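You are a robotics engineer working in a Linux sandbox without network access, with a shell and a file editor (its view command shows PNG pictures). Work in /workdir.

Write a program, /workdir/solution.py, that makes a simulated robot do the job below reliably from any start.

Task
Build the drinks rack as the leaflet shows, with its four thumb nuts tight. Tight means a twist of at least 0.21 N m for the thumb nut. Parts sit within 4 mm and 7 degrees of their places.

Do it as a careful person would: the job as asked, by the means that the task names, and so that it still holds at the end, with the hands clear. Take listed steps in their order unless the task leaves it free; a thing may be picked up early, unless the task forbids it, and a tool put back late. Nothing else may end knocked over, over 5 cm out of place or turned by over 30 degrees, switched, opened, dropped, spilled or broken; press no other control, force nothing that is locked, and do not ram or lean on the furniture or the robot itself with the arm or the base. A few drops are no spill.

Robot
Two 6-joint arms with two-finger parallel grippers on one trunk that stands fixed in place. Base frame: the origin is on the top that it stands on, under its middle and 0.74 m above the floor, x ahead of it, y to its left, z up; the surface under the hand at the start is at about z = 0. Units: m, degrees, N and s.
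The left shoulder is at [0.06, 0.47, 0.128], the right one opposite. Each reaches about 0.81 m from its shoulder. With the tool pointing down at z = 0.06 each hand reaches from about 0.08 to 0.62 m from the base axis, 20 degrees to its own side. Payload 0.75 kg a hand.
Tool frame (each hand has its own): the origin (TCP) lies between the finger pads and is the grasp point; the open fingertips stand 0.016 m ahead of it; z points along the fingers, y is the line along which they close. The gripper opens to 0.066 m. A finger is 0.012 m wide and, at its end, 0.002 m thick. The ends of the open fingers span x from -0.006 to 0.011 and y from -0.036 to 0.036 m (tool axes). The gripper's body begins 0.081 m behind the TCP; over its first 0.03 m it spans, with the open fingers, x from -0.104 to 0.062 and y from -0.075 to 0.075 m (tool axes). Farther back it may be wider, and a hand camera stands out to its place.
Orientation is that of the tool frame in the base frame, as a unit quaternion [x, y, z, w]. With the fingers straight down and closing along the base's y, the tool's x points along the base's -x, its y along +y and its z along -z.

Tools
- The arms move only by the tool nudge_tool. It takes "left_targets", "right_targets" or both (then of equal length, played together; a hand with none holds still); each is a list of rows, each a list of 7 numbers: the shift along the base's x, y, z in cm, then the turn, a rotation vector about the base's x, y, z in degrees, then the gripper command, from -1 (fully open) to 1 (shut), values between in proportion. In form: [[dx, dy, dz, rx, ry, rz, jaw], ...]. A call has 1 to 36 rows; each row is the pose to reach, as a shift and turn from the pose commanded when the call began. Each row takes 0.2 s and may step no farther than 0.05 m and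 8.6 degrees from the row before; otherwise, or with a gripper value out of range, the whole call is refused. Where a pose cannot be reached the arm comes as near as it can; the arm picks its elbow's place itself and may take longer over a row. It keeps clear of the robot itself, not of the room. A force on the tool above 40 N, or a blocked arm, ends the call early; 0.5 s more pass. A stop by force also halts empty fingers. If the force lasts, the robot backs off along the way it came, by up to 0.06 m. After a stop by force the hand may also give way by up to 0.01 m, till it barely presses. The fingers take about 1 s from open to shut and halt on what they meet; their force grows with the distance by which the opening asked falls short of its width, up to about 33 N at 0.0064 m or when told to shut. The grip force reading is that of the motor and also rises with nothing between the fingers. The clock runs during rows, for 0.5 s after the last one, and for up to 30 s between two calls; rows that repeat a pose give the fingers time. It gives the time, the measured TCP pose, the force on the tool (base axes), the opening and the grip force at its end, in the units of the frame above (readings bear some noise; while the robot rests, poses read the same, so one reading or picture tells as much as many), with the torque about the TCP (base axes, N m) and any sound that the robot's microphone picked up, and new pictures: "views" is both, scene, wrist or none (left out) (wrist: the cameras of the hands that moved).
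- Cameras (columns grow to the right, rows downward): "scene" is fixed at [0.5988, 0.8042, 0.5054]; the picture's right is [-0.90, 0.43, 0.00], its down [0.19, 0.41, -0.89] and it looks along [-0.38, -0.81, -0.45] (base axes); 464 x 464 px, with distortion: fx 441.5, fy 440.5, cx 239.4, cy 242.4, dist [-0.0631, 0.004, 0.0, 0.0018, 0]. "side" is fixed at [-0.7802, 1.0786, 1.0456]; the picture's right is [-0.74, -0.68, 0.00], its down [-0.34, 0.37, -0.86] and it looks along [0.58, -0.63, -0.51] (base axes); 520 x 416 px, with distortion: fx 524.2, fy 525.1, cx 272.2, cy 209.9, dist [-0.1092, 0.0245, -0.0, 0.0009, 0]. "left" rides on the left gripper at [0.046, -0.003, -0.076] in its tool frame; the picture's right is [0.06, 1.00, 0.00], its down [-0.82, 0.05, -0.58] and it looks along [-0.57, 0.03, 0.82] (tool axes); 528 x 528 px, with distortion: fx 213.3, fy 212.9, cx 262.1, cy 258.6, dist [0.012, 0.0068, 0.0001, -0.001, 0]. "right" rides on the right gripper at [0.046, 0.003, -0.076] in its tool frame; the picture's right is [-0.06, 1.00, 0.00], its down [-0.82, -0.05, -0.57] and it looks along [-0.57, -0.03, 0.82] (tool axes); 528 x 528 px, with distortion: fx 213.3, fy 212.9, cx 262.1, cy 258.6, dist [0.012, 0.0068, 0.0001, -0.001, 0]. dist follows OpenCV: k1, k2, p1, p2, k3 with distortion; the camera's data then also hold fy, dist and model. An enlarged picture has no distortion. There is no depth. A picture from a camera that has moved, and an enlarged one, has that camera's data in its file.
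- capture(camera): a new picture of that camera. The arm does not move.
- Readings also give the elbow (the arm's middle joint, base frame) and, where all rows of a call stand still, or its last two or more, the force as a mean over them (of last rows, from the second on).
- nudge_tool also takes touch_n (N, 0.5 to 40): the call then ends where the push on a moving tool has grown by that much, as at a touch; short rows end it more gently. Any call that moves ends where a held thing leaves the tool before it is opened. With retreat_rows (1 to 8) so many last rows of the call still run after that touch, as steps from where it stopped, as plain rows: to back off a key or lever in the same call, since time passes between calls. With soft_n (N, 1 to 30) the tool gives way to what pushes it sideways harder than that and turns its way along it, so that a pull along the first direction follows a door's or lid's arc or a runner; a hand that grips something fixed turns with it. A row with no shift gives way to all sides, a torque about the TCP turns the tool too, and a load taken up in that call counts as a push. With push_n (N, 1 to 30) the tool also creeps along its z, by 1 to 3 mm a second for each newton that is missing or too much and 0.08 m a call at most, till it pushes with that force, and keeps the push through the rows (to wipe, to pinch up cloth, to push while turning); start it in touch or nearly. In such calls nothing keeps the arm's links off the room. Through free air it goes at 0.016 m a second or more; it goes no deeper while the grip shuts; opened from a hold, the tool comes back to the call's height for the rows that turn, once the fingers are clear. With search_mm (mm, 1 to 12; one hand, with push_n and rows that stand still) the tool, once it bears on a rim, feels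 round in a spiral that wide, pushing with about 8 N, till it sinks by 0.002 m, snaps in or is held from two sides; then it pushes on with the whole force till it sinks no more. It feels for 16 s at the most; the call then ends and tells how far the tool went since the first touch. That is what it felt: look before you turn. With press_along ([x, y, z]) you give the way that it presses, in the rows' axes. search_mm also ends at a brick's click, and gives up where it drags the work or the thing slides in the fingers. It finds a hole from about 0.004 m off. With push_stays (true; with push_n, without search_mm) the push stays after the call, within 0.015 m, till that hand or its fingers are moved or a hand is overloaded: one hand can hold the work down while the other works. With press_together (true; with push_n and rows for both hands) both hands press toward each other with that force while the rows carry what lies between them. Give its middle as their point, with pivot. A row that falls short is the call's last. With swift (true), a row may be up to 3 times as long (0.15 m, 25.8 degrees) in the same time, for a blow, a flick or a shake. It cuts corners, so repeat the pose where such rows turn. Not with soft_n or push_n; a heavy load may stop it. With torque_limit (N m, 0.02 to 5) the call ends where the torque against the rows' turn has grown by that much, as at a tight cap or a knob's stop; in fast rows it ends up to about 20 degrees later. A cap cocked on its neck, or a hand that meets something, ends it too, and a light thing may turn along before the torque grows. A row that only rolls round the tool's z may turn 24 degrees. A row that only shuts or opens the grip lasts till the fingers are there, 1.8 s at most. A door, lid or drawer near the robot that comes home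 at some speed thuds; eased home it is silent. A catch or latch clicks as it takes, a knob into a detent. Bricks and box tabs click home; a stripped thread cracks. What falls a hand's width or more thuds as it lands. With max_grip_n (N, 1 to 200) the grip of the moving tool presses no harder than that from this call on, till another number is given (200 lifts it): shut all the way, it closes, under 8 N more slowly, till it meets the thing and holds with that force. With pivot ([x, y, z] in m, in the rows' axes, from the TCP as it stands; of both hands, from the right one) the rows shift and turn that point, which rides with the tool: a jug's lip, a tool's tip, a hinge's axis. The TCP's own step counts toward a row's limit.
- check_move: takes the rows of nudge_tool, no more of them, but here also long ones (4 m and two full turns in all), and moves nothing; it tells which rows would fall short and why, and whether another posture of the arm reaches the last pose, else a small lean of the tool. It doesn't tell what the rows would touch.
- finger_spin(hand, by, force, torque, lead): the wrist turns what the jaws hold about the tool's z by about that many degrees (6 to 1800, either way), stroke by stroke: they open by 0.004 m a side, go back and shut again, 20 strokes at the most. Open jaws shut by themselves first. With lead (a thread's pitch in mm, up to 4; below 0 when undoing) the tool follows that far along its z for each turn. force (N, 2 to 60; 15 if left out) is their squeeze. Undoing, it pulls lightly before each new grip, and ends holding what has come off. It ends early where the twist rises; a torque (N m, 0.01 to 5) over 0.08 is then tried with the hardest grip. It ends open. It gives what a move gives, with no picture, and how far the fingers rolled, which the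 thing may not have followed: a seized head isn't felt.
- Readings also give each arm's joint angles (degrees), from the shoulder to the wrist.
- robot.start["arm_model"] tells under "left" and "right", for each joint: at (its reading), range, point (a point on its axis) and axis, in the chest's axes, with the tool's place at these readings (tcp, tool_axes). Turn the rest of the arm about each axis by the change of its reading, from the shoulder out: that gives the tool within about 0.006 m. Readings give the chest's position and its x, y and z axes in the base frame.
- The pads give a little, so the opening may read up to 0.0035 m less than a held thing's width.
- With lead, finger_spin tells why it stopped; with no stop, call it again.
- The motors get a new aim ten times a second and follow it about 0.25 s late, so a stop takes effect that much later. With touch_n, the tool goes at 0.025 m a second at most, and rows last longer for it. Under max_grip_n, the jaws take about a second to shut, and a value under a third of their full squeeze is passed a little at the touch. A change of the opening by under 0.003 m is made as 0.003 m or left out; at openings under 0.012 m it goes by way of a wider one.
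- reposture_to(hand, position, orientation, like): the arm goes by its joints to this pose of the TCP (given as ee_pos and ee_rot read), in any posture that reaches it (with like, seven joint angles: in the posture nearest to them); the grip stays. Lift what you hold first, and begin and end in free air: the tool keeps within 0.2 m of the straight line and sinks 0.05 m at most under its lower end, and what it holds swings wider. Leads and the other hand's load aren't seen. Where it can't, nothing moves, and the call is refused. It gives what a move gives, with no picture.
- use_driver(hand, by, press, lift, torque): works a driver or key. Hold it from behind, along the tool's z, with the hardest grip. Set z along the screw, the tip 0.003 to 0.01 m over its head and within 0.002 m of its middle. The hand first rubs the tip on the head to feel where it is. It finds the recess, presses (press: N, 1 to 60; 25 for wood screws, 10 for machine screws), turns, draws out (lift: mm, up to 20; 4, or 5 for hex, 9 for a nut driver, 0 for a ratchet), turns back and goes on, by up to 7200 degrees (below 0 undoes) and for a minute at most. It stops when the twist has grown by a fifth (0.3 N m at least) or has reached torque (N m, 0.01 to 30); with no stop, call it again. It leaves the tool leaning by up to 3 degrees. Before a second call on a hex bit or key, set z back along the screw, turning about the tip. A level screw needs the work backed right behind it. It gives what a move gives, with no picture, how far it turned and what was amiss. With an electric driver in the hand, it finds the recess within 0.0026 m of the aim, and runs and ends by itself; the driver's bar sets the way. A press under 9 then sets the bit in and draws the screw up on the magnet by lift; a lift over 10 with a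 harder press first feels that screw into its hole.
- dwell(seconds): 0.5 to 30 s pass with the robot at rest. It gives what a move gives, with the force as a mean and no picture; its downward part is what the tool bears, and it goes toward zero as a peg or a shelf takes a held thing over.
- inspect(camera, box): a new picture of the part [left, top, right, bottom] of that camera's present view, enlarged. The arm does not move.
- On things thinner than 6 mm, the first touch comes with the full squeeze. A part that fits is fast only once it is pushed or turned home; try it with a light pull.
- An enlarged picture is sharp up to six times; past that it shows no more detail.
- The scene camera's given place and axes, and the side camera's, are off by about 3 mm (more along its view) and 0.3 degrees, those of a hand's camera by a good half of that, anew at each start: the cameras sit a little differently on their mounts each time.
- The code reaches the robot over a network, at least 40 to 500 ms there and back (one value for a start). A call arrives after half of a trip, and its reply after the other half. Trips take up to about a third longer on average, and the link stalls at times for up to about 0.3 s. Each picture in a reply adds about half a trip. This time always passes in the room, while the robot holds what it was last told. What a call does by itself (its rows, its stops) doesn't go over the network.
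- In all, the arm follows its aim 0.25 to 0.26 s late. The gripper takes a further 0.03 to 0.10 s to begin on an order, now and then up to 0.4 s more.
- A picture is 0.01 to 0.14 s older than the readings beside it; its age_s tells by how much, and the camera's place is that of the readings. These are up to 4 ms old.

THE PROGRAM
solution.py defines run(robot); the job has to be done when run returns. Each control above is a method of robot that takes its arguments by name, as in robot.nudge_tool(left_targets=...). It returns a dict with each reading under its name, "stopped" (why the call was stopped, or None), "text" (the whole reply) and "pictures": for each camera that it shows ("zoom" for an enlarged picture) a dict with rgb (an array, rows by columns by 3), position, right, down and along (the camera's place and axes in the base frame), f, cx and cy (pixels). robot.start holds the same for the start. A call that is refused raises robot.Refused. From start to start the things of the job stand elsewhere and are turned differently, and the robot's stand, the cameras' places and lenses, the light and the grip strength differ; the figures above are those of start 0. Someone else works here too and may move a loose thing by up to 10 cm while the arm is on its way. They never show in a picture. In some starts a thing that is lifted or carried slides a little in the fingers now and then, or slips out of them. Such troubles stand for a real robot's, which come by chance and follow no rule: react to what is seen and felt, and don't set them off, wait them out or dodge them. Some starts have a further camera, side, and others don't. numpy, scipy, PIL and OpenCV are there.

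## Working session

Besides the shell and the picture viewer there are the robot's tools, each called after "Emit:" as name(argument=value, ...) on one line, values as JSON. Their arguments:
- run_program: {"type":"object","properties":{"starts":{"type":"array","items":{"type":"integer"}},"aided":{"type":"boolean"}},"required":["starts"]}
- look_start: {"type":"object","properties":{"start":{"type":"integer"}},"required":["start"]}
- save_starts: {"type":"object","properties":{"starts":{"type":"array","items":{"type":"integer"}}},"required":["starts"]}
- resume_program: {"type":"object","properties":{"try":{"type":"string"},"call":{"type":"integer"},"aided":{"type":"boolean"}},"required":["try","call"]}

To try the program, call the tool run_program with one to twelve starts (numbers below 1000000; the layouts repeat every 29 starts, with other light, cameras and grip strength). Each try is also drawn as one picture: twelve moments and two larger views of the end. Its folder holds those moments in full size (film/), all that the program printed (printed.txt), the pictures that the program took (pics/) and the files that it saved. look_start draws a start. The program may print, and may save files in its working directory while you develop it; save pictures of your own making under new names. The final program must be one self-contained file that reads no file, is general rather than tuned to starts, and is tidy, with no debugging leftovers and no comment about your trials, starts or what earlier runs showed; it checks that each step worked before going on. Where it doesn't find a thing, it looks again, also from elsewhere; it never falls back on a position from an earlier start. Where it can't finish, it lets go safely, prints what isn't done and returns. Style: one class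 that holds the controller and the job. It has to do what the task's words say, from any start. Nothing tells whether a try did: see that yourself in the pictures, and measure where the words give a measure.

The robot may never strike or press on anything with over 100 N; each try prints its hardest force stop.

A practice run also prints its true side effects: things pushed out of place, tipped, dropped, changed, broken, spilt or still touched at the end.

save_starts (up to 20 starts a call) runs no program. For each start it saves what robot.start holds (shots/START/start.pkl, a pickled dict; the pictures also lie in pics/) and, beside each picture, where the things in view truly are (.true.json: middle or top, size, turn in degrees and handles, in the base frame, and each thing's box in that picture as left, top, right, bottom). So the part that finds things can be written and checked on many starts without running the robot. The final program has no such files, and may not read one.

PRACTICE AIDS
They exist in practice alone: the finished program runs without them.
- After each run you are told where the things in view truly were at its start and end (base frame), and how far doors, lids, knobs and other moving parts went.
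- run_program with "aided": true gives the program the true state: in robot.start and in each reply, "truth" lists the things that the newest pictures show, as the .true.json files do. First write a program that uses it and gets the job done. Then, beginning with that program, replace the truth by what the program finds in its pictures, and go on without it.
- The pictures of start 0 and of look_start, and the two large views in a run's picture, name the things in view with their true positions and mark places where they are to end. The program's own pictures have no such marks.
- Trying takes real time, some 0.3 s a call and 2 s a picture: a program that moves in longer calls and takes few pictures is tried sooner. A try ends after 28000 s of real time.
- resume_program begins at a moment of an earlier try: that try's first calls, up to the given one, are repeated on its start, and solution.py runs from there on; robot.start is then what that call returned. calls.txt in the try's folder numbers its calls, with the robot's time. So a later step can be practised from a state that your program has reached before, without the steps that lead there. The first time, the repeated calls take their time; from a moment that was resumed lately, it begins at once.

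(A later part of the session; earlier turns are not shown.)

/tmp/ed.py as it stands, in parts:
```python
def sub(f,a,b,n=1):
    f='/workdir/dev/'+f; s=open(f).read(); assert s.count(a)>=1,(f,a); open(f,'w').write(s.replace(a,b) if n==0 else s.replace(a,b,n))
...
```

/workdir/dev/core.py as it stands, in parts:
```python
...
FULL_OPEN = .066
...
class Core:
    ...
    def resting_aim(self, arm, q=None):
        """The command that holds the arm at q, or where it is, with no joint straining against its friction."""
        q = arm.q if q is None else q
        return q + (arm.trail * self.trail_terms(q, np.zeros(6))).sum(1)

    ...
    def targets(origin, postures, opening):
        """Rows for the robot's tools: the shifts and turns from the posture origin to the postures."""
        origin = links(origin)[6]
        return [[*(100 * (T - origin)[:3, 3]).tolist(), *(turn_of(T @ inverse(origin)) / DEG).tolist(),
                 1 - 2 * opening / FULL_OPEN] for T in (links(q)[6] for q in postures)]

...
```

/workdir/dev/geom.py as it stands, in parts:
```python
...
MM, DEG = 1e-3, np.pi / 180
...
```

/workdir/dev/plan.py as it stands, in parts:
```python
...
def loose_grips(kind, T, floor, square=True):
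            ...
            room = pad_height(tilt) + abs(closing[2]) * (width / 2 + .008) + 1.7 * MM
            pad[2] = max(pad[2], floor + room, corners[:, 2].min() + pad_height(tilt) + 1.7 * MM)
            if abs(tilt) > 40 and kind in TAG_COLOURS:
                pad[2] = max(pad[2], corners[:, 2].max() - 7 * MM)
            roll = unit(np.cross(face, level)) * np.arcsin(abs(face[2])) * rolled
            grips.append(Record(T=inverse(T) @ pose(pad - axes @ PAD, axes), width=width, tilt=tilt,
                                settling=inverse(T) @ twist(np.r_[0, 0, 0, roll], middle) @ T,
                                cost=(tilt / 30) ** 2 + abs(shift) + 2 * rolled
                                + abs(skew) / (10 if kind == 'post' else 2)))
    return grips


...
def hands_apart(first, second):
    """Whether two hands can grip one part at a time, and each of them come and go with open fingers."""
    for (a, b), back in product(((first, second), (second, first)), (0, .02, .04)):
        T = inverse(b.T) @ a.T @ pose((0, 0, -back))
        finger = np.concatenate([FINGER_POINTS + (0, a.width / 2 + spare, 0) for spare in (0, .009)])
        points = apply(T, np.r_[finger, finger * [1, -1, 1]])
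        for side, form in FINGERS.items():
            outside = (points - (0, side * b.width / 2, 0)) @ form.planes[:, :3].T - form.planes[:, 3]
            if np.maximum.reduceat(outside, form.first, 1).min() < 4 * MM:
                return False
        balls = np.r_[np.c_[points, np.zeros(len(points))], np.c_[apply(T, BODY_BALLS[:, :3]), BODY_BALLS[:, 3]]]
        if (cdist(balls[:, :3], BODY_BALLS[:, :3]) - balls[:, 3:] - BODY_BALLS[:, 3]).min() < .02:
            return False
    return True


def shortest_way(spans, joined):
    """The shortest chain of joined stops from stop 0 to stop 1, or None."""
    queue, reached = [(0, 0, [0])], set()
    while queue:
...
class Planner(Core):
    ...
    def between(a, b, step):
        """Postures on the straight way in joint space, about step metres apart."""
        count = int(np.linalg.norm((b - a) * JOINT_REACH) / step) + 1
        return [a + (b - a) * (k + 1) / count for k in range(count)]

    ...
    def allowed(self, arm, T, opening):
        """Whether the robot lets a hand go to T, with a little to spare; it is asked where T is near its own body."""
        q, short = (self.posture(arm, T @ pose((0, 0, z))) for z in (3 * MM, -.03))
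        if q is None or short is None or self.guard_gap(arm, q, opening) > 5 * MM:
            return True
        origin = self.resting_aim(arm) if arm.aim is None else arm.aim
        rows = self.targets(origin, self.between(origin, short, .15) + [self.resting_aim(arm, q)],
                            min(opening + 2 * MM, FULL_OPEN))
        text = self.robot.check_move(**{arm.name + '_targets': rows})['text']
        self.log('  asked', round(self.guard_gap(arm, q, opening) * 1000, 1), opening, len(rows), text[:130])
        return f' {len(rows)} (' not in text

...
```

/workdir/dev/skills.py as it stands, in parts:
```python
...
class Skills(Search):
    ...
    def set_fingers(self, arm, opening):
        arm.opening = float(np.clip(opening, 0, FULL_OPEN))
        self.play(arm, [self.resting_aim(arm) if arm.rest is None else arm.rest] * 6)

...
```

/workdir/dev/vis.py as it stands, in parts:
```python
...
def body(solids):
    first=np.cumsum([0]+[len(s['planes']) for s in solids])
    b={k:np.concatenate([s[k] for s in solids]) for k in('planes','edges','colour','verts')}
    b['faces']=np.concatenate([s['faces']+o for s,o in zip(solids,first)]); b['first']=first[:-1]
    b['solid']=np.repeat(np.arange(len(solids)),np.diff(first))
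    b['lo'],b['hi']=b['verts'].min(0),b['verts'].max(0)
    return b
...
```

```bash
cd /workdir/dev; python3 - <<'E'
from ed import sub
sub('plan.py','''        """Whether the robot lets a hand go to T, with a little to spare; it is asked where T is near its own body."""
''','''        """Whether the robot lets a hand go a little past T. Near its body it is asked, with the fingers as they will be."""
''')
sub('plan.py','''            return True
        origin = self.resting_aim(arm) if arm.aim is None else arm.aim
        rows = self.targets(origin, self.between(origin, short, .15) + [self.resting_aim(arm, q)],
                            min(opening + 2 * MM, FULL_OPEN))
''','''            return True
        if abs(arm.opening - opening) > MM:
            self.set_fingers(arm, opening)
        origin = self.resting_aim(arm) if arm.aim is None else arm.aim
        rows = self.targets(origin, self.between(origin, short, .15) + [self.resting_aim(arm, q)], opening)
''')
sub('plan.py',"abs(skew) / (10 if kind == 'post' else 2)))","abs(skew) / (10 if kind == 'post' else 1)))")
E
cd ..; python3 dev/build.py debug tmp/tail_pinch.py; grep -n "asked\|PINCH\|pinched\|TROUBLE" runs/083_start267/out.txt | cut -c1-200 | head -60
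```

```text
95:  84.2 #47   asked -11.0 0.021599999999988455 6 left hand would fall short: row 5, 6 (row 5: the arm would meet the robot's body; short by 0.019 m and 2.0 degrees; no clear postu
96:  84.2 #48   asked -11.4 0.02159999999998851 7 left hand would fall short: row 6, 7 (row 6: the arm would meet the robot's body; short by 0.035 m and 185.0 degrees; no clear pos
97:  84.2 #49   asked -12.1 0.021599999999988455 5 left hand would fall short: row 4, 5 (row 4: the arm would meet the robot's body; short by 0.018 m and 3.0 degrees; no clear postu
98:  84.2 #50   asked -13.4 0.021599999999988455 6 left hand would fall short: row 5, 6 (row 5: the arm would meet the robot's body; short by 0.024 m and 3.0 degrees; no clear postu
99:  84.2 #51   asked -14.0 0.02159999999998851 7 left hand would fall short: row 6, 7 (row 6: the arm would meet the robot's body; short by 0.036 m and 188.0 degrees; no clear pos
100:  84.2 #52   asked -10.1 0.021599999999988455 5 left hand would fall short: row 4, 5 (row 4: the arm would meet the robot's body; short by 0.015 m and 2.0 degrees; no clear postu
101:  84.2 #53   asked -14.0 0.021599999999988455 5 left hand would fall short: row 4, 5 (row 4: the arm would meet the robot's body; short by 0.025 m and 4.0 degrees; no clear postu
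102:  84.2 #54   asked -18.3 0.021599999999988455 6 left hand would fall short: row 5, 6 (row 5: the arm would meet the robot's body; short by 0.034 m and 4.0 degrees; no clear postu
103:  84.2 #55   asked -15.9 0.021599999999988455 5 left hand would fall short: row 4, 5 (row 4: the arm would meet the robot's body; short by 0.03 m and 5.0 degrees; no clear postur
104:  84.2 #56   asked -15.9 0.021599999999988455 6 left hand would fall short: row 5, 6 (row 5: the arm would meet the robot's body; short by 0.029 m and 3.0 degrees; no clear postu
105:  84.2 #57   asked -18.4 0.045599999999964384 8 left hand would fall short: row 7, 8 (row 7: the arm would meet the robot's body; short by 0.021 m and 7.0 degrees; no clear postu
106:  84.2 #58   asked -16.5 0.02159999999998851 7 left hand would fall short: row 6, 7 (row 6: the arm would meet the robot's body; short by 0.037 m and 192.0 degrees; no clear pos
107:  84.2 #59   asked -20.5 0.045599999999964384 8 left hand would fall short: row 7, 8 (row 7: the arm would meet the robot's body; short by 0.011 m and 4.0 degrees; no clear postu
108:  84.2 #60   asked -17.8 0.021599999999988455 5 left hand would fall short: row 4, 5 (row 4: the arm would meet the robot's body; short by 0.036 m and 5.0 degrees; no clear postu
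109:  84.2 #61   asked -21.6 0.02159999999998851 7 left hand would fall short: row 6, 7 (row 6: the arm would meet the robot's body; short by 0.039 m and 199.0 degrees; no clear pos
110:  84.2 #62   asked -19.6 0.021599999999988455 6 left hand would fall short: row 5, 6 (row 5: the arm would meet the robot's body; short by 0.037 m and 5.0 degrees; no clear postu
111:  84.2 #63   asked -22.6 0.045599999999964384 8 left hand would fall short: row 7, 8 (row 7: the arm would meet the robot's body; short by 0.013 m and 5.0 degrees; no clear postu
112:  84.2 #64   asked -19.1 0.02159999999998851 7 left hand would fall short: row 6, 7 (row 6: the arm would meet the robot's body; short by 0.038 m and 195.0 degrees; no clear pos
113:  84.2 #65   asked -23.1 0.021599999999988455 6 left hand would fall short: row 5, 6 (row 5: the arm would meet the robot's body; short by 0.044 m and 5.0 degrees; no clear postu
114:  84.2 #66   asked -19.4 0.045599999999964384 8 left hand would fall short: row 7, 8 (row 7: the arm would meet the robot's body; short by 0.01 m and 3.0 degrees; no clear postur
115:  84.2 #67   asked -21.6 0.02159999999998851 7 left hand would fall short: row 6, 7 (row 6: the arm would meet the robot's body; short by 0.037 m and 191.0 degrees; no clear pos
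116:  84.2 #68   asked -20.7 0.021599999999988455 6 left hand would fall short: row 5, 6 (row 5: the arm would meet the robot's body; short by 0.039 m and 5.0 degrees; no clear postu
117:  84.2 #69   asked -21.2 0.021599999999988455 6 left hand would fall short: row 5, 6 (row 5: the arm would meet the robot's body; short by 0.037 m and 3.0 degrees; no clear postu
118:  84.2 #70   asked -21.6 0.021599999999988455 6 left hand would fall short: row 5, 6 (row 5: the arm would meet the robot's body; short by 0.041 m and 7.0 degrees; no clear postu
119:  84.2 #71   asked -21.6 0.045599999999964384 8 left hand would fall short: row 7, 8 (row 7: the arm would meet the robot's body; short by 0.012 m and 4.0 degrees; no clear postu
120:  84.2 #72   asked -24.8 0.045599999999964384 8 left hand would fall short: row 7, 8 (row 7: the arm would meet the robot's body; short by 0.016 m and 6.0 degrees; no clear postu
121:  84.2 #73   asked -25.9 0.045599999999964384 8 left hand would fall short: row 7, 8 (row 7: the arm would meet the robot's body; short by 0.017 m and 6.0 degrees; no clear postu
122:  84.2 #74   asked -24.2 0.02159999999998851 7 left hand would fall short: row 6, 7 (row 6: the arm would meet the robot's body; short by 0.04 m and 201.0 degrees; no clear post
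123:  84.2 #75   asked -23.8 0.021599999999988455 6 left hand would fall short: row 5, 6 (row 5: the arm would meet the robot's body; short by 0.042 m and 3.0 degrees; no clear postu
124:  84.2 #76   asked -23.7 0.045599999999964384 8 left hand would fall short: row 7, 8 (row 7: the arm would meet the robot's body; short by 0.015 m and 5.0 degrees; no clear postu
125:  84.2 #77   asked -25.5 0.021599999999988455 6 left hand would fall short: row 5, 6 (row 5: the arm would meet the robot's body; short by 0.048 m and 5.0 degrees; no clear postu
126:  84.2 #78   asked -14.6 0.0474119191005598 7 left hand would fall short: row 6, 7 (row 6: the arm would meet the robot's body; short by 0.011 m and 3.0 degrees; no clear postu
127:  84.2 #79   asked -13.0 0.030432702356126377 6 left hand would fall short: row 6 (row 6: the arm would meet the robot's body; short by 0.019 m and 1.0 degrees; no clear posture 
128:  84.2 #80   asked -14.6 0.0474119191005598 7 left hand would fall short: row 7 (row 7: the arm would meet the robot's body; short by 0.025 m and 1.0 degrees; no clear posture 
129:  84.2 #81   asked -24.2 0.02159999999998851 7 left hand would fall short: row 6, 7 (row 6: the arm would meet the robot's body; short by 0.038 m and 194.0 degrees; no clear pos
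130:  84.2 #82   asked -15.7 0.0474119191005598 7 left hand would fall short: row 6, 7 (row 6: the arm would meet the robot's body; short by 0.012 m and 4.0 degrees; no clear postu
131:  84.2 #83   asked -26.9 0.02159999999998851 7 left hand would fall short: row 6, 7 (row 6: the arm would meet the robot's body; short by 0.039 m and 197.0 degrees; no clear pos
132:  84.2 #84   asked -16.8 0.0474119191005598 7 left hand would fall short: row 6, 7 (row 6: the arm would meet the robot's body; short by 0.013 m and 4.0 degrees; no clear postu
133:  84.2 #85   asked -29.4 0.02159999999998851 7 left hand would fall short: row 6, 7 (row 6: the arm would meet the robot's body; short by 0.04 m and 200.0 degrees; no clear post
134:  84.2 #86   asked -12.4 0.0474119191005598 7 left hand would fall short: row 6, 7 (row 6: the arm would meet the robot's body; short by 0.006 m and 2.0 degrees; no clear postu
135:  84.2 #87   asked -26.5 0.021599999999988455 6 left hand would fall short: row 5, 6 (row 5: the arm would meet the robot's body; short by 0.046 m and 4.0 degrees; no clear postu
136:  84.2 #88   asked -23.4 0.021599999999988455 6 left hand would fall short: row 5, 6 (row 5: the arm would meet the robot's body; short by 0.045 m and 7.0 degrees; no clear postu
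137:  84.2 #89   asked -13.5 0.0474119191005598 7 left hand would fall short: row 6, 7 (row 6: the arm would meet the robot's body; short by 0.009 m and 3.0 degrees; no clear postu
138:  84.2 #90   asked -26.9 0.045599999999964384 8 left hand would fall short: row 7, 8 (row 7: the arm would meet the robot's body; short by 0.018 m and 6.0 degrees; no clear postu
139:  84.2 #91   asked -29.0 0.021599999999988455 6 left hand would fall short: row 5, 6 (row 5: the arm would meet the robot's body; short by 0.048 m and 4.0 degrees; no clear postu
140:  84.2 #92   asked -17.4 0.030432702356126377 6 left hand would fall short: row 5, 6 (row 5: the arm would meet the robot's body; short by 0.022 m and 3.0 degrees; no clear postu
141:  84.2 #93   asked -31.5 0.021599999999988455 6 left hand would fall short: row 5, 6 (row 5: the arm would meet the robot's body; short by 0.052 m and 4.0 degrees; no clear postu
142:  84.2 #94   asked -13.5 0.0474119191005598 7 left hand would fall short: row 7 (row 7: the arm would meet the robot's body; short by 0.023 m and 1.0 degrees; no clear posture 
143:  84.2 #95   asked -15.9 0.030432702356126377 7 left hand would fall short: row 5, 6, 7 (row 5: joint 6 at its end (1 is at the shoulder); short by 0.013 m and 59.0 degrees; no c
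144:  84.2 #96   asked -14.5 0.030432702356126377 6 left hand would fall short: row 5, 6 (row 5: the arm would meet the robot's body; short by 0.016 m and 2.0 degrees; no clear postu
145:  84.2 #97   asked -15.7 0.0474119191005598 7 left hand would fall short: row 7 (row 7: the arm would meet the robot's body; short by 0.027 m and 1.0 degrees; no clear posture 
146:  84.2 #98   asked -17.4 0.030432702356126377 6 left hand would fall short: row 5, 6 (row 5: the arm would meet the robot's body; short by 0.008 m and 1.0 degrees; no clear postu
147:  84.2 #99   asked -13.0 0.030432702356126377 6 left hand would fall short: row 6 (row 6: the arm would meet the robot's body; short by 0.015 m and 1.0 degrees; no clear posture 
148:  84.2 #100   asked -26.7 0.02159999999998851 7 left hand would fall short: row 6, 7 (row 6: the arm would meet the robot's body; short by 0.041 m and 204.0 degrees; no clear pos
149:  84.2 #101   asked -25.3 0.021599999999988455 6 left hand would fall short: row 5, 6 (row 5: the arm would meet the robot's body; short by 0.049 m and 8.0 degrees; no clear postu
150:  84.2 #102   asked -19.0 0.0474119191005598 7 left hand would fall short: row 6, 7 (row 6: the arm would meet the robot's body; short by 0.005 m and 2.0 degrees; no clear postu
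151:  84.2 #103   asked -17.9 0.0474119191005598 7 left hand would fall short: row 6, 7 (row 6: the arm would meet the robot's body; short by 0.016 m and 5.0 degrees; no clear postu
152:  84.2 #104   asked -16.8 0.0474119191005598 7 left hand would fall short: row 7 (row 7: the arm would meet the robot's body; short by 0.029 m and 1.0 degrees; no clear posture 
153:  84.2 #105   asked -20.1 0.0474119191005598 7 left hand would fall short: row 6, 7 (row 6: the arm would meet the robot's body; short by 0.006 m and 2.0 degrees; no clear postu
154:  84.2 #106   asked -17.9 0.0474119191005598 7 left hand would fall short: row 6, 7 (row 6: the arm would meet the robot's body; short by 0.004 m and 1.0 degrees; no clear postu
```

Emit:
run_program(starts=[267,122,238,6,35,5], aided=true)

```text
start 267: the program ran to its end; ended at 325 s after 174 calls; force stops 18, the hardest at 63 N; side effects: none; picture: runs/084_start267/film.png
truly, at the start (base frame, m): upper deck middle [0.394, 0.258, 0.015], turned 5.0 degrees; rack post middle [0.445, -0.303, 0.091], turned -90.0 degrees; bay divider middle [0.245, -0.312, 0.033], turned -90.0 degrees; rack post middle [0.445, -0.361, 0.091], turned -90.0 degrees; bay divider middle [0.245, -0.364, 0.033], turned -90.0 degrees; rack post middle [0.445, -0.419, 0.091], turned -90.0 degrees; bay divider middle [0.245, -0.416, 0.033], turned -90.0 degrees; rack post middle [0.445, -0.477, 0.091], turned -90.0 degrees; bay divider middle [0.245, -0.468, 0.033], turned -90.0 degrees; red bay tag middle [0.174, 0.041, 0.015], turned -33.0 degrees; orange bay tag middle [0.023, -0.262, 0.015], turned -31.0 degrees; yellow bay tag middle [0.055, 0.353, 0.015], turned -31.0 degrees; green bay tag middle [0.124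, -0.106, 0.015], turned 133.0 degrees; blue bay tag middle [0.182, -0.232, 0.015], turned -138.0 degrees; purple bay tag middle [0.201, -0.08, 0.015], turned 58.0 degrees; drinks sign middle [0.355, -0.39, 0.038], turned -90.0 degrees
truly, at the end (base frame, m): upper deck middle [0.405, 0.257, 0.015], turned 5.0 degrees; rack post middle [0.445, -0.303, 0.091], turned -90.0 degrees; bay divider middle [0.245, -0.312, 0.033], turned -90.0 degrees; rack post middle [0.445, -0.361, 0.091], turned -90.0 degrees; bay divider middle [0.245, -0.364, 0.033], turned -90.0 degrees; rack post middle [0.445, -0.419, 0.091], turned -90.0 degrees; bay divider middle [0.245, -0.416, 0.033], turned -90.0 degrees; rack post middle [0.445, -0.477, 0.091], turned -90.0 degrees; bay divider middle [0.245, -0.468, 0.033], turned -90.0 degrees; red bay tag middle [0.174, 0.041, 0.015], turned -33.0 degrees; orange bay tag middle [0.023, -0.262, 0.015], turned -31.0 degrees; yellow bay tag middle [0.172, -0.029, 0.006], turned -120.0 degrees; green bay tag middle [0.124, -0.106, 0.015], turned 133.0 degrees; blue bay tag middle [0.182, -0.232, 0.015], turned -138.0 degrees; purple bay tag middle [0.201, -0.08, 0.015], turned 58.0 degrees; drinks sign middle [0.355, -0.39, 0.038], turned -90.0 degrees
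yellow r 117.2 caution 0
TROUBLE the yellow tag does not go in
The yellow tag cannot be put back: the yellow tag does not go in.
yellow r 144.0 caution 0
aside True
yellow r 458.0 caution 0.003

start 122: the program ran to its end; ended at 311 s after 190 calls; force stops 0; side effects: none; picture: runs/084_start122/film.png
truly, at the start (base frame, m): upper deck middle [0.394, 0.258, 0.015], turned 5.0 degrees; rack post middle [0.445, -0.303, 0.091], turned -90.0 degrees; bay divider middle [0.245, -0.312, 0.033], turned -90.0 degrees; rack post middle [0.445, -0.361, 0.091], turned -90.0 degrees; bay divider middle [0.245, -0.364, 0.033], turned -90.0 degrees; rack post middle [0.445, -0.419, 0.091], turned -90.0 degrees; bay divider middle [0.245, -0.416, 0.033], turned -90.0 degrees; rack post middle [0.445, -0.477, 0.091], turned -90.0 degrees; bay divider middle [0.245, -0.468, 0.033], turned -90.0 degrees; red bay tag middle [0.174, 0.041, 0.015], turned -33.0 degrees; orange bay tag middle [0.023, -0.262, 0.015], turned -31.0 degrees; yellow bay tag middle [0.055, 0.353, 0.015], turned -31.0 degrees; green bay tag middle [0.124, -0.106, 0.015], turned 133.0 degrees; blue bay tag middle [0.182, -0.232, 0.015], turned -138.0 degrees; purple bay tag middle [0.201, -0.08, 0.015], turned 58.0 degrees; drinks sign middle [0.355, -0.39, 0.038], turned -90.0 degrees
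truly, at the end (base frame, m): upper deck middle [0.394, 0.258, 0.015], turned 5.0 degrees; rack post middle [0.445, -0.303, 0.091], turned -90.0 degrees; bay divider middle [0.245, -0.312, 0.033], turned -90.0 degrees; rack post middle [0.445, -0.361, 0.091], turned -90.0 degrees; bay divider middle [0.245, -0.364, 0.033], turned -90.0 degrees; rack post middle [0.445, -0.419, 0.091], turned -90.0 degrees; bay divider middle [0.245, -0.416, 0.033], turned -90.0 degrees; rack post middle [0.445, -0.477, 0.091], turned -90.0 degrees; bay divider middle [0.245, -0.468, 0.033], turned -90.0 degrees; red bay tag middle [0.174, 0.041, 0.015], turned -33.0 degrees; orange bay tag middle [0.023, -0.262, 0.015], turned -31.0 degrees; yellow bay tag middle [0.112, 0.033, 0.006], turned 91.0 degrees; green bay tag middle [0.124, -0.106, 0.015], turned 133.0 degrees; blue bay tag middle [0.182, -0.232, 0.015], turned -138.0 degrees; purple bay tag middle [0.204, -0.085, 0.015], turned 58.0 degrees; drinks sign middle [0.355, -0.39, 0.038], turned -90.0 degrees
yellow r 117.7 caution 0
TROUBLE the yellow tag does not go in
The yellow tag cannot be put back: the yellow tag does not go in.
yellow r 135.3 caution 0.015
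aside True
yellow r 441.5 caution 0.015

start 238: the program ran to its end; ended at 144 s after 80 calls; force stops 0; side effects: none; picture: runs/084_start238/film.png
truly, at the start (base frame, m): upper deck middle [0.394, 0.258, 0.015], turned 5.0 degrees; rack post middle [0.445, -0.303, 0.091], turned -90.0 degrees; bay divider middle [0.245, -0.312, 0.033], turned -90.0 degrees; rack post middle [0.445, -0.361, 0.091], turned -90.0 degrees; bay divider middle [0.245, -0.364, 0.033], turned -90.0 degrees; rack post middle [0.445, -0.419, 0.091], turned -90.0 degrees; bay divider middle [0.245, -0.416, 0.033], turned -90.0 degrees; rack post middle [0.445, -0.477, 0.091], turned -90.0 degrees; bay divider middle [0.245, -0.468, 0.033], turned -90.0 degrees; red bay tag middle [0.174, 0.041, 0.015], turned -33.0 degrees; orange bay tag middle [0.023, -0.262, 0.015], turned -31.0 degrees; yellow bay tag middle [0.055, 0.353, 0.015], turned -31.0 degrees; green bay tag middle [0.124, -0.106, 0.015], turned 133.0 degrees; blue bay tag middle [0.182, -0.232, 0.015], turned -138.0 degrees; purple bay tag middle [0.201, -0.08, 0.015], turned 58.0 degrees; drinks sign middle [0.355, -0.39, 0.038], turned -90.0 degrees
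truly, at the end (base frame, m): upper deck middle [0.394, 0.258, 0.015], turned 5.0 degrees; rack post middle [0.445, -0.303, 0.091], turned -90.0 degrees; bay divider middle [0.245, -0.312, 0.033], turned -90.0 degrees; rack post middle [0.445, -0.361, 0.091], turned -90.0 degrees; bay divider middle [0.245, -0.364, 0.033], turned -90.0 degrees; rack post middle [0.445, -0.419, 0.091], turned -90.0 degrees; bay divider middle [0.245, -0.416, 0.033], turned -90.0 degrees; rack post middle [0.445, -0.477, 0.091], turned -90.0 degrees; bay divider middle [0.245, -0.468, 0.033], turned -90.0 degrees; red bay tag middle [0.174, 0.041, 0.015], turned -33.0 degrees; orange bay tag middle [0.023, -0.262, 0.015], turned -31.0 degrees; yellow bay tag middle [0.18, -0.027, 0.015], turned -151.0 degrees; green bay tag middle [0.124, -0.106, 0.015], turned 133.0 degrees; blue bay tag middle [0.182, -0.232, 0.015], turned -138.0 degrees; purple bay tag middle [0.201, -0.08, 0.015], turned 58.0 degrees; drinks sign middle [0.355, -0.39, 0.038], turned -90.0 degrees
yellow r 118.6 caution 0
aside True
yellow r 453.9 caution 0.015

start 6: the program ran to its end; ended at 170 s after 80 calls; force stops 0; side effects: none; picture: runs/084_start6/film.png
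truly, at the start (base frame, m): upper deck middle [0.394, 0.258, 0.015], turned 5.0 degrees; rack post middle [0.445, -0.303, 0.091], turned -90.0 degrees; bay divider middle [0.245, -0.312, 0.033], turned -90.0 degrees; rack post middle [0.445, -0.361, 0.091], turned -90.0 degrees; bay divider middle [0.245, -0.364, 0.033], turned -90.0 degrees; rack post middle [0.445, -0.419, 0.091], turned -90.0 degrees; bay divider middle [0.245, -0.416, 0.033], turned -90.0 degrees; rack post middle [0.445, -0.477, 0.091], turned -90.0 degrees; bay divider middle [0.245, -0.468, 0.033], turned -90.0 degrees; red bay tag middle [0.174, 0.041, 0.015], turned -33.0 degrees; orange bay tag middle [0.023, -0.262, 0.015], turned -31.0 degrees; yellow bay tag middle [0.055, 0.353, 0.015], turned -31.0 degrees; green bay tag middle [0.124, -0.106, 0.015], turned 133.0 degrees; blue bay tag middle [0.182, -0.232, 0.015], turned -138.0 degrees; purple bay tag middle [0.201, -0.08, 0.015], turned 58.0 degrees; drinks sign middle [0.355, -0.39, 0.038], turned -90.0 degrees
truly, at the end (base frame, m): upper deck middle [0.394, 0.258, 0.015], turned 5.0 degrees; rack post middle [0.445, -0.303, 0.091], turned -90.0 degrees; bay divider middle [0.245, -0.312, 0.033], turned -90.0 degrees; rack post middle [0.445, -0.361, 0.091], turned -90.0 degrees; bay divider middle [0.245, -0.364, 0.033], turned -90.0 degrees; rack post middle [0.445, -0.419, 0.091], turned -90.0 degrees; bay divider middle [0.245, -0.416, 0.033], turned -90.0 degrees; rack post middle [0.445, -0.477, 0.091], turned -90.0 degrees; bay divider middle [0.245, -0.468, 0.033], turned -90.0 degrees; red bay tag middle [0.174, 0.041, 0.015], turned -33.0 degrees; orange bay tag middle [0.023, -0.262, 0.015], turned -31.0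 degrees; yellow bay tag middle [0.071, 0.318, 0.015], turned -18.0 degrees; green bay tag middle [0.124, -0.106, 0.015], turned 133.0 degrees; blue bay tag middle [0.182, -0.232, 0.015], turned -138.0 degrees; purple bay tag middle [0.201, -0.08, 0.015], turned 58.0 degrees; drinks sign middle [0.355, -0.39, 0.038], turned -90.0 degrees
yellow r 117.8 caution 0
TROUBLE the yellow tag slipped out of the fingers
yellow r 152.2 caution 0.003

start 35: the program ran to its end; ended at 144 s after 76 calls; force stops 0; side effects: none; picture: runs/084_start35/film.png
truly, at the start (base frame, m): upper deck middle [0.394, 0.258, 0.015], turned 5.0 degrees; rack post middle [0.445, -0.303, 0.091], turned -90.0 degrees; bay divider middle [0.245, -0.312, 0.033], turned -90.0 degrees; rack post middle [0.445, -0.361, 0.091], turned -90.0 degrees; bay divider middle [0.245, -0.364, 0.033], turned -90.0 degrees; rack post middle [0.445, -0.419, 0.091], turned -90.0 degrees; bay divider middle [0.245, -0.416, 0.033], turned -90.0 degrees; rack post middle [0.445, -0.477, 0.091], turned -90.0 degrees; bay divider middle [0.245, -0.468, 0.033], turned -90.0 degrees; red bay tag middle [0.174, 0.041, 0.015], turned -33.0 degrees; orange bay tag middle [0.023, -0.262, 0.015], turned -31.0 degrees; yellow bay tag middle [0.055, 0.353, 0.015], turned -31.0 degrees; green bay tag middle [0.124, -0.106, 0.015], turned 133.0 degrees; blue bay tag middle [0.182, -0.232, 0.015], turned -138.0 degrees; purple bay tag middle [0.201, -0.08, 0.015], turned 58.0 degrees; drinks sign middle [0.355, -0.39, 0.038], turned -90.0 degrees
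truly, at the end (base frame, m): upper deck middle [0.394, 0.258, 0.015], turned 5.0 degrees; rack post middle [0.445, -0.303, 0.091], turned -90.0 degrees; bay divider middle [0.245, -0.312, 0.033], turned -90.0 degrees; rack post middle [0.445, -0.361, 0.091], turned -90.0 degrees; bay divider middle [0.245, -0.364, 0.033], turned -90.0 degrees; rack post middle [0.445, -0.419, 0.091], turned -90.0 degrees; bay divider middle [0.245, -0.416, 0.033], turned -90.0 degrees; rack post middle [0.445, -0.477, 0.091], turned -90.0 degrees; bay divider middle [0.245, -0.468, 0.033], turned -90.0 degrees; red bay tag middle [0.174, 0.041, 0.015], turned -33.0 degrees; orange bay tag middle [0.023, -0.262, 0.015], turned -31.0 degrees; yellow bay tag middle [0.078, 0.061, 0.015], turned 58.0 degrees; green bay tag middle [0.124, -0.106, 0.015], turned 133.0 degrees; blue bay tag middle [0.182, -0.232, 0.015], turned -138.0 degrees; purple bay tag middle [0.201, -0.08, 0.015], turned 58.0 degrees; drinks sign middle [0.355, -0.39, 0.038], turned -90.0 degrees
yellow r 117.4 caution 0
aside True
yellow r 410.7 caution 0.006

start 5: the program ran to its end; ended at 143 s after 74 calls; force stops 0; side effects: none; picture: runs/084_start5/film.png
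truly, at the start (base frame, m): upper deck middle [0.343, 0.265, 0.015], turned -3.0 degrees; rack post middle [0.495, -0.253, 0.091], turned -90.0 degrees; bay divider middle [0.295, -0.262, 0.033], turned -90.0 degrees; rack post middle [0.495, -0.311, 0.091], turned -90.0 degrees; bay divider middle [0.295, -0.314, 0.033], turned -90.0 degrees; rack post middle [0.495, -0.369, 0.091], turned -90.0 degrees; bay divider middle [0.295, -0.366, 0.033], turned -90.0 degrees; rack post middle [0.495, -0.427, 0.091], turned -90.0 degrees; bay divider middle [0.295, -0.418, 0.033], turned -90.0 degrees; red bay tag middle [0.13, -0.367, 0.015], turned 141.0 degrees; orange bay tag middle [0.129, -0.119, 0.015], turned -174.0 degrees; yellow bay tag middle [0.182, -0.012, 0.015], turned -79.0 degrees; green bay tag middle [0.495, 0.018, 0.015], turned 72.0 degrees; blue bay tag middle [0.203, -0.066, 0.015], turned -97.0 degrees; purple bay tag middle [0.471, -0.049, 0.015], turned -130.0 degrees; drinks sign middle [0.405, -0.34, 0.038], turned -90.0 degrees
truly, at the end (base frame, m): upper deck middle [0.343, 0.265, 0.015], turned -3.0 degrees; rack post middle [0.495, -0.253, 0.091], turned -90.0 degrees; bay divider middle [0.295, -0.262, 0.033], turned -90.0 degrees; rack post middle [0.495, -0.311, 0.091], turned -90.0 degrees; bay divider middle [0.295, -0.314, 0.033], turned -90.0 degrees; rack post middle [0.495, -0.369, 0.091], turned -90.0 degrees; bay divider middle [0.295, -0.366, 0.033], turned -90.0 degrees; rack post middle [0.495, -0.427, 0.091], turned -90.0 degrees; bay divider middle [0.295, -0.418, 0.033], turned -90.0 degrees; red bay tag middle [0.235, 0.031, 0.015], turned 111.0 degrees; orange bay tag middle [0.129, -0.119, 0.015], turned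 -174.0 degrees; yellow bay tag middle [0.182, -0.012, 0.015], turned -79.0 degrees; green bay tag middle [0.495, 0.018, 0.015], turned 72.0 degrees; blue bay tag middle [0.203, -0.066, 0.015], turned -97.0 degrees; purple bay tag middle [0.471, -0.049, 0.015], turned -130.0 degrees; drinks sign middle [0.405, -0.34, 0.038], turned -90.0 degrees
red r 123.7 caution 0
aside True
red r 471.8 caution 0
```

```bash
cd /workdir; for s in 267 122; do echo == $s; awk '/asked|PINCH/{f=1} f' runs/084_start$s/out.txt | cut -c1-230 | head -75; done
```

```text
== 267
  91.6 #48   asked -12.0 0.0215999999999884 7 left hand would fall short: row 6, 7 (row 6: joint 6 at its end (1 is at the shoulder); short by 0.006 m and 30.0 degrees; no clea
  91.6 #49   asked -11.0 0.021599999999988455 5 every row is in reach
  91.6 #49 PINCH yellow left 48 0.012 12.8 [ 0.08 -0.06  0.  ] [  0.02 -14.23  23.06] 0.021599999999988455
 103.8 #53   pic29 left yellow score 0.95 n 105 surprise 0.7 [ 0.05  0.08 -0.31 -0.22 -0.17 -0.15] 
 103.8 #53   TRUTH yellow est-true [ 2.95 -0.56  0.06] yaw -0.2 tilt 0.2 0
 106.2 #55   pic30 left yellow score 0.90 n 112 surprise 2.3 [-0.03  0.53  0.29  0.81 -0.03  0.07] 
 106.2 #55   TRUTH yellow est-true [ 3.05 -0.52 -0.05] yaw -0.2 tilt 0.6 0
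 110.1 #58   lined up [ 0.02 -0.14  0.12  0.21  0.25  0.13]
 112.8 #60   before [ 0.08 -0.65 -0.93  0.01 -0.44 -0.14]
 114.8 #61   pinched 0.0108 [-0.22 -0.76 -1.03 -0.16 -0.28 -0.04]
 122.6 #64   pic31 left yellow score 0.75 n 178 surprise 2.1 [ -0.95   1.94   2.49 -10.09  -0.95  -1.19] 
 122.6 #64   pic31 left yellow score 0.74 n 178 surprise 2.4 [-0.66  0.78 -4.85 -7.3  -1.07 -1.22] 
 122.6 #64   pic31 left yellow score 0.74 n 177 surprise 4.2 [ -0.33  -0.85 -11.36  -8.65  -0.95  -1.17] 
 122.6 #64   pic31 left yellow score 0.63 n 140 surprise 3.0 [-1.08  1.81 -4.12 13.39 -0.25  0.37] 
 122.6 #64   pic31 left yellow score 0.68 n 132 surprise 2.9 [-1.06  0.24 -3.17 13.32 -0.45 -0.36] 
 122.6 #64   TRUTH yellow est-true [-3.27 -0.98  0.64] yaw -0.5 tilt 10.7 17
 122.6 #64   in hand [ 0.52  0.24  0.16  0.9  -9.83 -0.43]
 126.4 #65   entered [ 4.78 -2.9  16.28 -0.79  0.51  0.94] [-2.7, 13.4, 25.6]
 128.7 #66   entered [ 1.96 -1.54 14.34 -0.66 -0.67 -0.04] [-2.0, 8.1, 32.2]
 128.7 #67   pic32 left yellow score 0.89 n 180 surprise 1.1 [ 0.04 -0.41 -0.15 -4.09 -0.3  -0.07] 
 128.7 #67   TRUTH yellow est-true [-3.56 -2.14  0.72] yaw -0.6 tilt 4.1 6
 128.7 #67   in hand [  2.07   0.26   0.28   0.97 -13.93  -0.3 ]
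 128.7 #67   short [ 2.22 -1.4  14.76  2.83 -2.98 -0.23]
 130.7 #69   pic33 left yellow score 0.88 n 181 surprise 0.5 [-0.01  0.01 -0.16 -0.02 -0.04  0.08] 
 130.7 #69   TRUTH yellow est-true [-3.35 -1.52  0.92] yaw -0.7 tilt 0.7 3
 130.7 #69   in hand [  2.15   0.25   0.14   0.97 -13.95  -0.21]
 134.0 #70   REPLY left stopped in row 10 (left hand): the force on the tool passed its limit at 42 N (the readings are from after the stop); the commanded pose is now the measured one ['stops so far: 1, the hardest at 42 N']
 135.8 #71   entered [ 5.18 -3.1  28.09 -1.09  0.16  0.75] [-0.2, 0.2, -0.9]
 137.8 #72   REPLY left stopped in row 6 (left hand): the force on the tool passed its limit at 48 N (the readings are from after the stop); the commanded pose is now the measured one ['stops so far: 2, the hardest at 48 N']
 139.6 #73   entered [ 7.8  -5.3  31.09 -2.08  0.64  1.51] [0.2, 0.5, 0.0]
 139.6 #74   pic34 left yellow score 0.80 n 181 surprise 0.5 [ 0.01  0.   -0.02 -0.03  0.04  0.09] 
 139.6 #74   TRUTH yellow est-true [-2.97 -1.33  1.31] yaw -0.9 tilt 2.1 1
 139.6 #74   in hand [  2.17   0.24   0.12   0.9  -13.97  -0.16]
 139.6 #74   short [ 7.39 -5.45 31.32 -1.98  0.58  1.38]
 141.4 #75   REPLY left None ['stops so far: 2, the hardest at 48 N']
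 141.4 #76   pic35 left yellow score 0.91 n 181 surprise 0.3 [ 0.    0.03 -0.07 -0.04  0.04  0.05] 
 141.4 #76   TRUTH yellow est-true [-3.22 -1.19  0.48] yaw -0.9 tilt 0.3 2
 141.4 #76   in hand [  2.2    0.24   0.05   0.85 -14.01  -0.14]
 144.4 #77   REPLY left stopped in row 9 (left hand): the force on the tool passed its limit at 42 N (the readings are from after the stop); the commanded pose is now the measured one ['stops so far: 3, the hardest at 48 N']
 146.3 #78   entered [ 4.9  -3.86 29.31 -1.19  0.78  1.41] [-0.3, 0.0, -0.2]
 148.6 #79   REPLY left stopped in row 8 (left hand): the force on the tool passed its limit at 49 N (the readings are from after the stop); the commanded pose is now the measured one ['stops so far: 4, the hardest at 49 N']
 150.4 #80   entered [ 5.58 -4.91 31.23 -1.94  0.66  1.31] [-0.6, 0.1, 0.0]
 150.4 #81   pic36 left yellow score 0.80 n 181 surprise 0.4 [ 0.02 -0.02  0.02  0.02  0.04  0.07] 
 150.4 #81   TRUTH yellow est-true [-3.42 -1.71  1.47] yaw -0.2 tilt 2.0 0
 150.4 #81   in hand [  2.19   0.23   0.07   0.79 -13.99  -0.1 ]
 150.4 #81   short [ 5.42 -5.22 31.48 -1.93  0.67  1.14]
 152.0 #82   REPLY left None ['stops so far: 4, the hardest at 49 N']
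 152.0 #83   pic37 left yellow score 0.92 n 181 surprise 0.1 [ 0.01  0.01 -0.02 -0.   -0.    0.02] 
 152.0 #83   TRUTH yellow est-true [-3.43 -1.61  0.95] yaw -0.1 tilt 0.4 2
 152.0 #83   in hand [  2.19   0.24   0.05   0.79 -13.99  -0.08]
 155.1 #84   REPLY left stopped in row 9 (left hand): the force on the tool passed its limit at 42 N (the readings are from after the stop); the commanded pose is now the measured one ['stops so far: 5, the hardest at 49 N']
 156.9 #85   entered [ 4.17 -2.9  28.72 -1.15  0.28  1.02] [-1.1, -0.1, 0.2]
 158.9 #86   REPLY left stopped in row 6 (left hand): the force on the tool passed its limit at 45 N (the readings are from after the stop); the commanded pose is now the measured one ['stops so far: 6, the hardest at 49 N']
 160.7 #87   entered [ 5.13 -4.71 30.34 -1.69  0.56  1.06] [-0.5, -1.5, -0.6]
 160.7 #88   pic38 left yellow score 0.86 n 181 surprise 0.2 [ 0.02 -0.   -0.02 -0.02  0.02  0.04] 
 160.7 #88   TRUTH yellow est-true [-3.49 -1.88  0.65] yaw -0.3 tilt 1.7 1
 160.7 #88   in hand [  2.21   0.24   0.03   0.75 -14.01  -0.06]
 160.7 #88   short [ 4.88 -4.82 30.66 -1.67  0.49  1.  ]
 162.5 #89   REPLY left None ['stops so far: 6, the hardest at 49 N']
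 162.5 #90   pic39 left yellow score 0.91 n 181 surprise 0.3 [ 0.01  0.01 -0.01 -0.02  0.05  0.04] 
 162.5 #90   TRUTH yellow est-true [-2.89 -1.67  1.35] yaw -0.2 tilt 0.1 2
 162.5 #90   in hand [  2.22   0.24   0.02   0.69 -14.03  -0.05]
 165.6 #91   REPLY left stopped in row 9 (left hand): the force on the tool passed its limit at 45 N (the readings are from after the stop); the commanded pose is now the measured one ['stops so far: 7, the hardest at 49 N']
 167.4 #92   entered [ 5.02 -3.3  29.21 -1.38  0.26  1.39] [0.2, 1.1, -0.1]
 169.7 #93   REPLY left stopped in row 8 (left hand): the force on the tool passed its limit at 44 N (the readings are from after the stop); the commanded pose is now the measured one ['stops so far: 8, the hardest at 49 N']
 171.5 #94   entered [ 6.55 -5.14 31.04 -1.88  0.59  1.64] [-0.1, 0.9, -0.7]
 171.5 #95   pic40 left yellow score 0.88 n 181 surprise 0.4 [ 0.01 -0.01  0.04  0.03  0.07  0.05] 
 171.5 #95   TRUTH yellow est-true [-3.74 -1.85  1.03] yaw -0.9 tilt 1.9 0
 171.5 #95   in hand [  2.2    0.23   0.05   0.62 -14.    -0.04]
 171.5 #95   short [ 6.1  -5.32 31.03 -1.8   0.62  1.44]
 173.1 #96   REPLY left None ['stops so far: 8, the hardest at 49 N']
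 173.1 #96 TROUBLE the yellow tag does not go in
 180.2 #98   REPLY left None ['stops so far: 8, the hardest at 49 N']
 180.2 #99   pic41 left yellow score 0.83 n 141 surprise 1.3 [-0.07 -0.4   0.48 -3.5   0.   -0.24] 
 180.2 #99   TRUTH yellow est-true [ 2.93 -0.75  0.47] yaw -0.7 tilt 4.1 3
== 122
  78.0 #46   asked -11.8 0.021599999999988455 7 left hand would fall short: row 6, 7 (row 6: joint 6 at its end (1 is at the shoulder); short by 0.007 m and 31.0 degrees; no clea
  78.0 #47   asked -11.4 0.0215999999999884 6 every row is in reach
  78.0 #47 PINCH yellow left 35 0.012 12.8 [ 0.14 -0.06  0.  ] [  0.   -14.24  15.  ] 0.0215999999999884
  89.2 #51   pic28 left yellow score 0.86 n 108 surprise 2.4 [-0.36 -0.71  0.67  1.08 -0.16 -0.04] 
  89.2 #51   TRUTH yellow est-true [ 2.15 -0.64 -0.15] yaw -0.2 tilt 1.0 0
  91.1 #52   REPLY left None ["left hand out of reach, approached as far as the arm can: row 5 (row 5: the arm would meet the robot's body; short by 0.005 m and 0.0 degrees)"]
  92.7 #54   pic29 left yellow score 0.81 n 121 surprise 0.7 [-0.13  0.39  0.51 -0.01 -0.01  0.01] 
  92.7 #54   TRUTH yellow est-true [ 2.46 -0.81 -0.26] yaw -0.2 tilt 1.1 0
  95.8 #57   lined up [ 0.21 -0.75 -0.17 -0.01  0.   -0.1 ]
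  98.1 #59   REPLY left None ["left hand out of reach, approached as far as the arm can: row 2 (row 2: the arm would meet the robot's body; short by 0.007 m and 0.0 degrees)"]
  99.7 #60   before [ 2.97 -2.82  5.22 -0.08  0.02  0.03]
 101.7 #61   pinched 0.0109 [ 2.56 -2.69  5.02 -0.14  0.19 -0.3 ]
 113.1 #66   pic30 left yellow score 0.84 n 168 surprise 1.9 [-0.77  0.77  0.01 -8.61 -0.12 -0.37] 
 113.1 #66   TRUTH yellow est-true [-2.18 -2.15  2.37] yaw -0.2 tilt 8.7 13
 113.1 #66   in hand [ 0.49  0.24  4.23 -0.17 -8.69 -0.59]
 116.1 #67   entered [ 0.37 -0.94  3.96 -0.31 -0.48 -0.17] [-1.4, 1.3, 0.4]
 117.6 #68   seated [ 0.76 -1.22  2.99 -1.   -1.14 -0.64] [-0.4, -3.8, 12.8]
 117.6 #69   pic31 left yellow score 0.88 n 169 surprise 0.9 [ 0.   -0.03 -0.18 -3.67 -0.14 -0.03] 
 117.6 #69   TRUTH yellow est-true [-1.4  -2.19  1.82] yaw -1.0 tilt 5.0 6
 117.6 #69   in hand [  1.25   0.23   3.5   -0.23 -12.37  -0.54]
 117.6 #69   short [ 1.87 -1.47  3.88 -1.07 -4.86 -0.73]
 119.2 #71   pic32 left yellow score 0.85 n 165 surprise 0.4 [ 0.04 -0.39  0.53  0.85  0.09  0.05] 
 119.2 #71   TRUTH yellow est-true [-1.88 -3.11  1.75] yaw -0.4 tilt 0.6 1
 119.2 #71   in hand [  1.11   0.25   4.29  -0.28 -11.51  -0.54]
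 121.9 #72   entered [ 1.68 -2.22  7.23 -1.5  -0.61  0.04] [3.2, -3.8, 1.9]
 123.6 #73   entered [ 2.74 -1.73  4.72 -1.78 -1.95 -1.11] [-4.3, 7.1, 16.0]
 125.3 #74   seated [ 1.41 -3.75  5.   -2.18 -1.43 -0.05] [-0.5, -1.7, 13.9]
 125.3 #75   pic33 left yellow score 0.82 n 170 surprise 1.0 [-0.01  0.22 -0.45 -3.54 -0.13 -0.04] 
 125.3 #75   TRUTH yellow est-true [-1.81 -1.77  2.18] yaw -0.4 tilt 5.4 4
 125.3 #75   in hand [  1.82   0.23   3.24  -0.34 -15.06  -0.51]
 125.3 #75   short [ 2.98 -3.85  6.24 -2.1  -4.92 -0.04]
 127.0 #77   pic34 left yellow score 0.73 n 164 surprise 0.7 [ 0.07 -0.26  0.33  0.24  0.17 -0.01] 
 127.0 #77   pic34 left yellow score 0.75 n 164 surprise 1.9 [ 0.37 -2.   -6.37  3.46  0.23  0.09] 
 127.0 #77   pic34 left yellow score 0.77 n 162 surprise 4.1 [  0.71  -3.99 -12.92   0.52   0.14   0.  ] 
 127.0 #77   pic34 left yellow score 0.75 n 163 surprise 5.9 [  1.01  -5.6  -19.84   3.49   0.22   0.1 ] 
 127.0 #77   pic34 left yellow score 0.56 n 142 surprise 6.0 [  0.85  -5.78 -20.15  15.66   1.15   0.37] REJECT
 127.0 #77   TRUTH yellow est-true [-2.21 -3.08  1.72] yaw -1.1 tilt 0.5 2
 127.0 #77   in hand [  1.67   0.27   4.1   -0.43 -14.53  -0.57]
 130.0 #78   entered [-0.14 -3.56 13.68 -2.13 -0.85  0.  ] [-3.3, 3.9, 15.2]
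 132.1 #79   entered [ 0.43 -0.86  5.54 -1.56 -3.75 -1.06] [-6.7, 5.9, 17.7]
 132.1 #80   pic35 left yellow score 0.85 n 170 surprise 0.3 [-0.01  0.39 -0.68 -0.56 -0.03  0.02] 
 132.1 #80   TRUTH yellow est-true [-2.1  -2.64  1.63] yaw -0.4 tilt 4.5 3
 132.1 #80   in hand [  1.85   0.25   3.23  -0.45 -15.1   -0.54]
 132.1 #80   short [ 1.01 -1.06  6.68 -1.56 -4.26 -1.03]
 133.7 #82   pic36 left yellow score 0.73 n 163 surprise 0.9 [ 0.03 -0.2   0.41  3.51  0.2   0.09] 
 133.7 #82   pic36 left yellow score 0.74 n 162 surprise 2.0 [ 0.38 -2.11 -6.24  0.47  0.12 -0.01] 
 133.7 #82   pic36 left yellow score 0.77 n 162 surprise 4.0 [  0.69  -3.97 -12.86   0.63   0.1   -0.  ] 
 133.7 #82   pic36 left yellow score 0.77 n 162 surprise 6.1 [  1.01  -5.79 -19.53   0.7    0.09   0.  ] REJECT
 133.7 #82   pic36 left yellow score 0.58 n 161 surprise 7.0 [  1.16  -5.5  -25.45  14.52   0.78   0.57] REJECT
 133.7 #82   TRUTH yellow est-true [-2.54 -2.71  2.04] yaw -0.4 tilt 0.7 2
 133.7 #82   in hand [  1.65   0.28   4.17  -0.5  -14.46  -0.59]
 136.7 #83   entered [ 0.79 -4.42 13.52 -2.99 -0.89  0.4 ] [1.2, -2.7, 11.1]
 138.7 #84   entered [ 1.37 -0.71  4.45 -1.46 -4.05 -0.99] [-4.7, 4.8, 18.4]
 140.4 #85   seated [ 0.98 -2.62  5.72 -2.68 -3.53 -0.41] [-1.0, -3.6, 16.6]
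 140.4 #86   pic37 left yellow score 0.78 n 170 surprise 0.5 [-0.03  0.45 -0.8  -0.72 -0.09  0.04] 
 140.4 #86   pic37 left yellow score 0.78 n 170 surprise 2.3 [ 0.28 -0.88 -7.59 -0.65 -0.08  0.04] 
 140.4 #86   pic37 left yellow score 0.78 n 167 surprise 4.1 [  0.57  -2.02 -14.57   2.24   0.04   0.11] 
 140.4 #86   pic37 left yellow score 0.79 n 167 surprise 6.1 [  0.87  -3.34 -21.37   2.29   0.04   0.12] REJECT
 140.4 #86   pic37 left yellow score 0.41 n 106 surprise 6.0 [ -0.03  -6.7  -12.38  -1.04   0.23  -0.21] REJECT
 140.4 #86   TRUTH yellow est-true [-2.16 -2.24  2.07] yaw -0.8 tilt 5.0 4
 140.4 #86   in hand [  1.87   0.26   3.15  -0.48 -15.18  -0.52]
 140.4 #86   short [ 1.95 -2.89  7.12 -2.68 -4.28 -0.4 ]
 142.5 #88   pic38 left yellow score 0.73 n 163 surprise 0.5 [ 0.06 -0.31  0.46  0.37  0.13 -0.02] 
 142.5 #88   pic38 left yellow score 0.75 n 162 surprise 2.0 [ 0.38 -2.16 -6.19  0.52  0.13 -0.01] 
 142.5 #88   pic38 left yellow score 0.76 n 162 surprise 4.0 [  0.7   -4.01 -12.85   0.62   0.12  -0.01] 
 142.5 #88   pic38 left yellow score 0.77 n 162 surprise 6.1 [  1.02  -5.82 -19.57   0.65   0.11  -0.01] REJECT
 142.5 #88   pic38 left yellow score 0.50 n 143 surprise 6.0 [  0.81  -6.12 -20.04  14.44   1.04   0.38] REJECT
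 142.5 #88   TRUTH yellow est-true [-2.45 -2.73  1.43] yaw -1.2 tilt 0.5 2
 142.5 #88   in hand [  1.67   0.29   4.09  -0.54 -14.56  -0.57]
 145.5 #89   entered [ 0.6  -2.31 14.06 -2.2  -0.9   0.39] [-2.7, 5.5, 16.7]
 147.5 #90   entered [ 0.88 -0.09  5.8  -1.63 -3.64 -0.68] [-7.5, 8.8, 19.9]
 147.5 #91   pic39 left yellow score 0.82 n 170 surprise 0.5 [-0.03  0.4  -0.72 -0.6  -0.08  0.04] 
 147.5 #91   TRUTH yellow est-true [-1.34 -2.28  1.92] yaw -0.9 tilt 4.6 3
 147.5 #91   in hand [  1.87   0.27   3.18  -0.52 -15.16  -0.51]
 147.5 #91   short [ 1.77 -0.71  6.96 -1.62 -4.26 -0.59]
```

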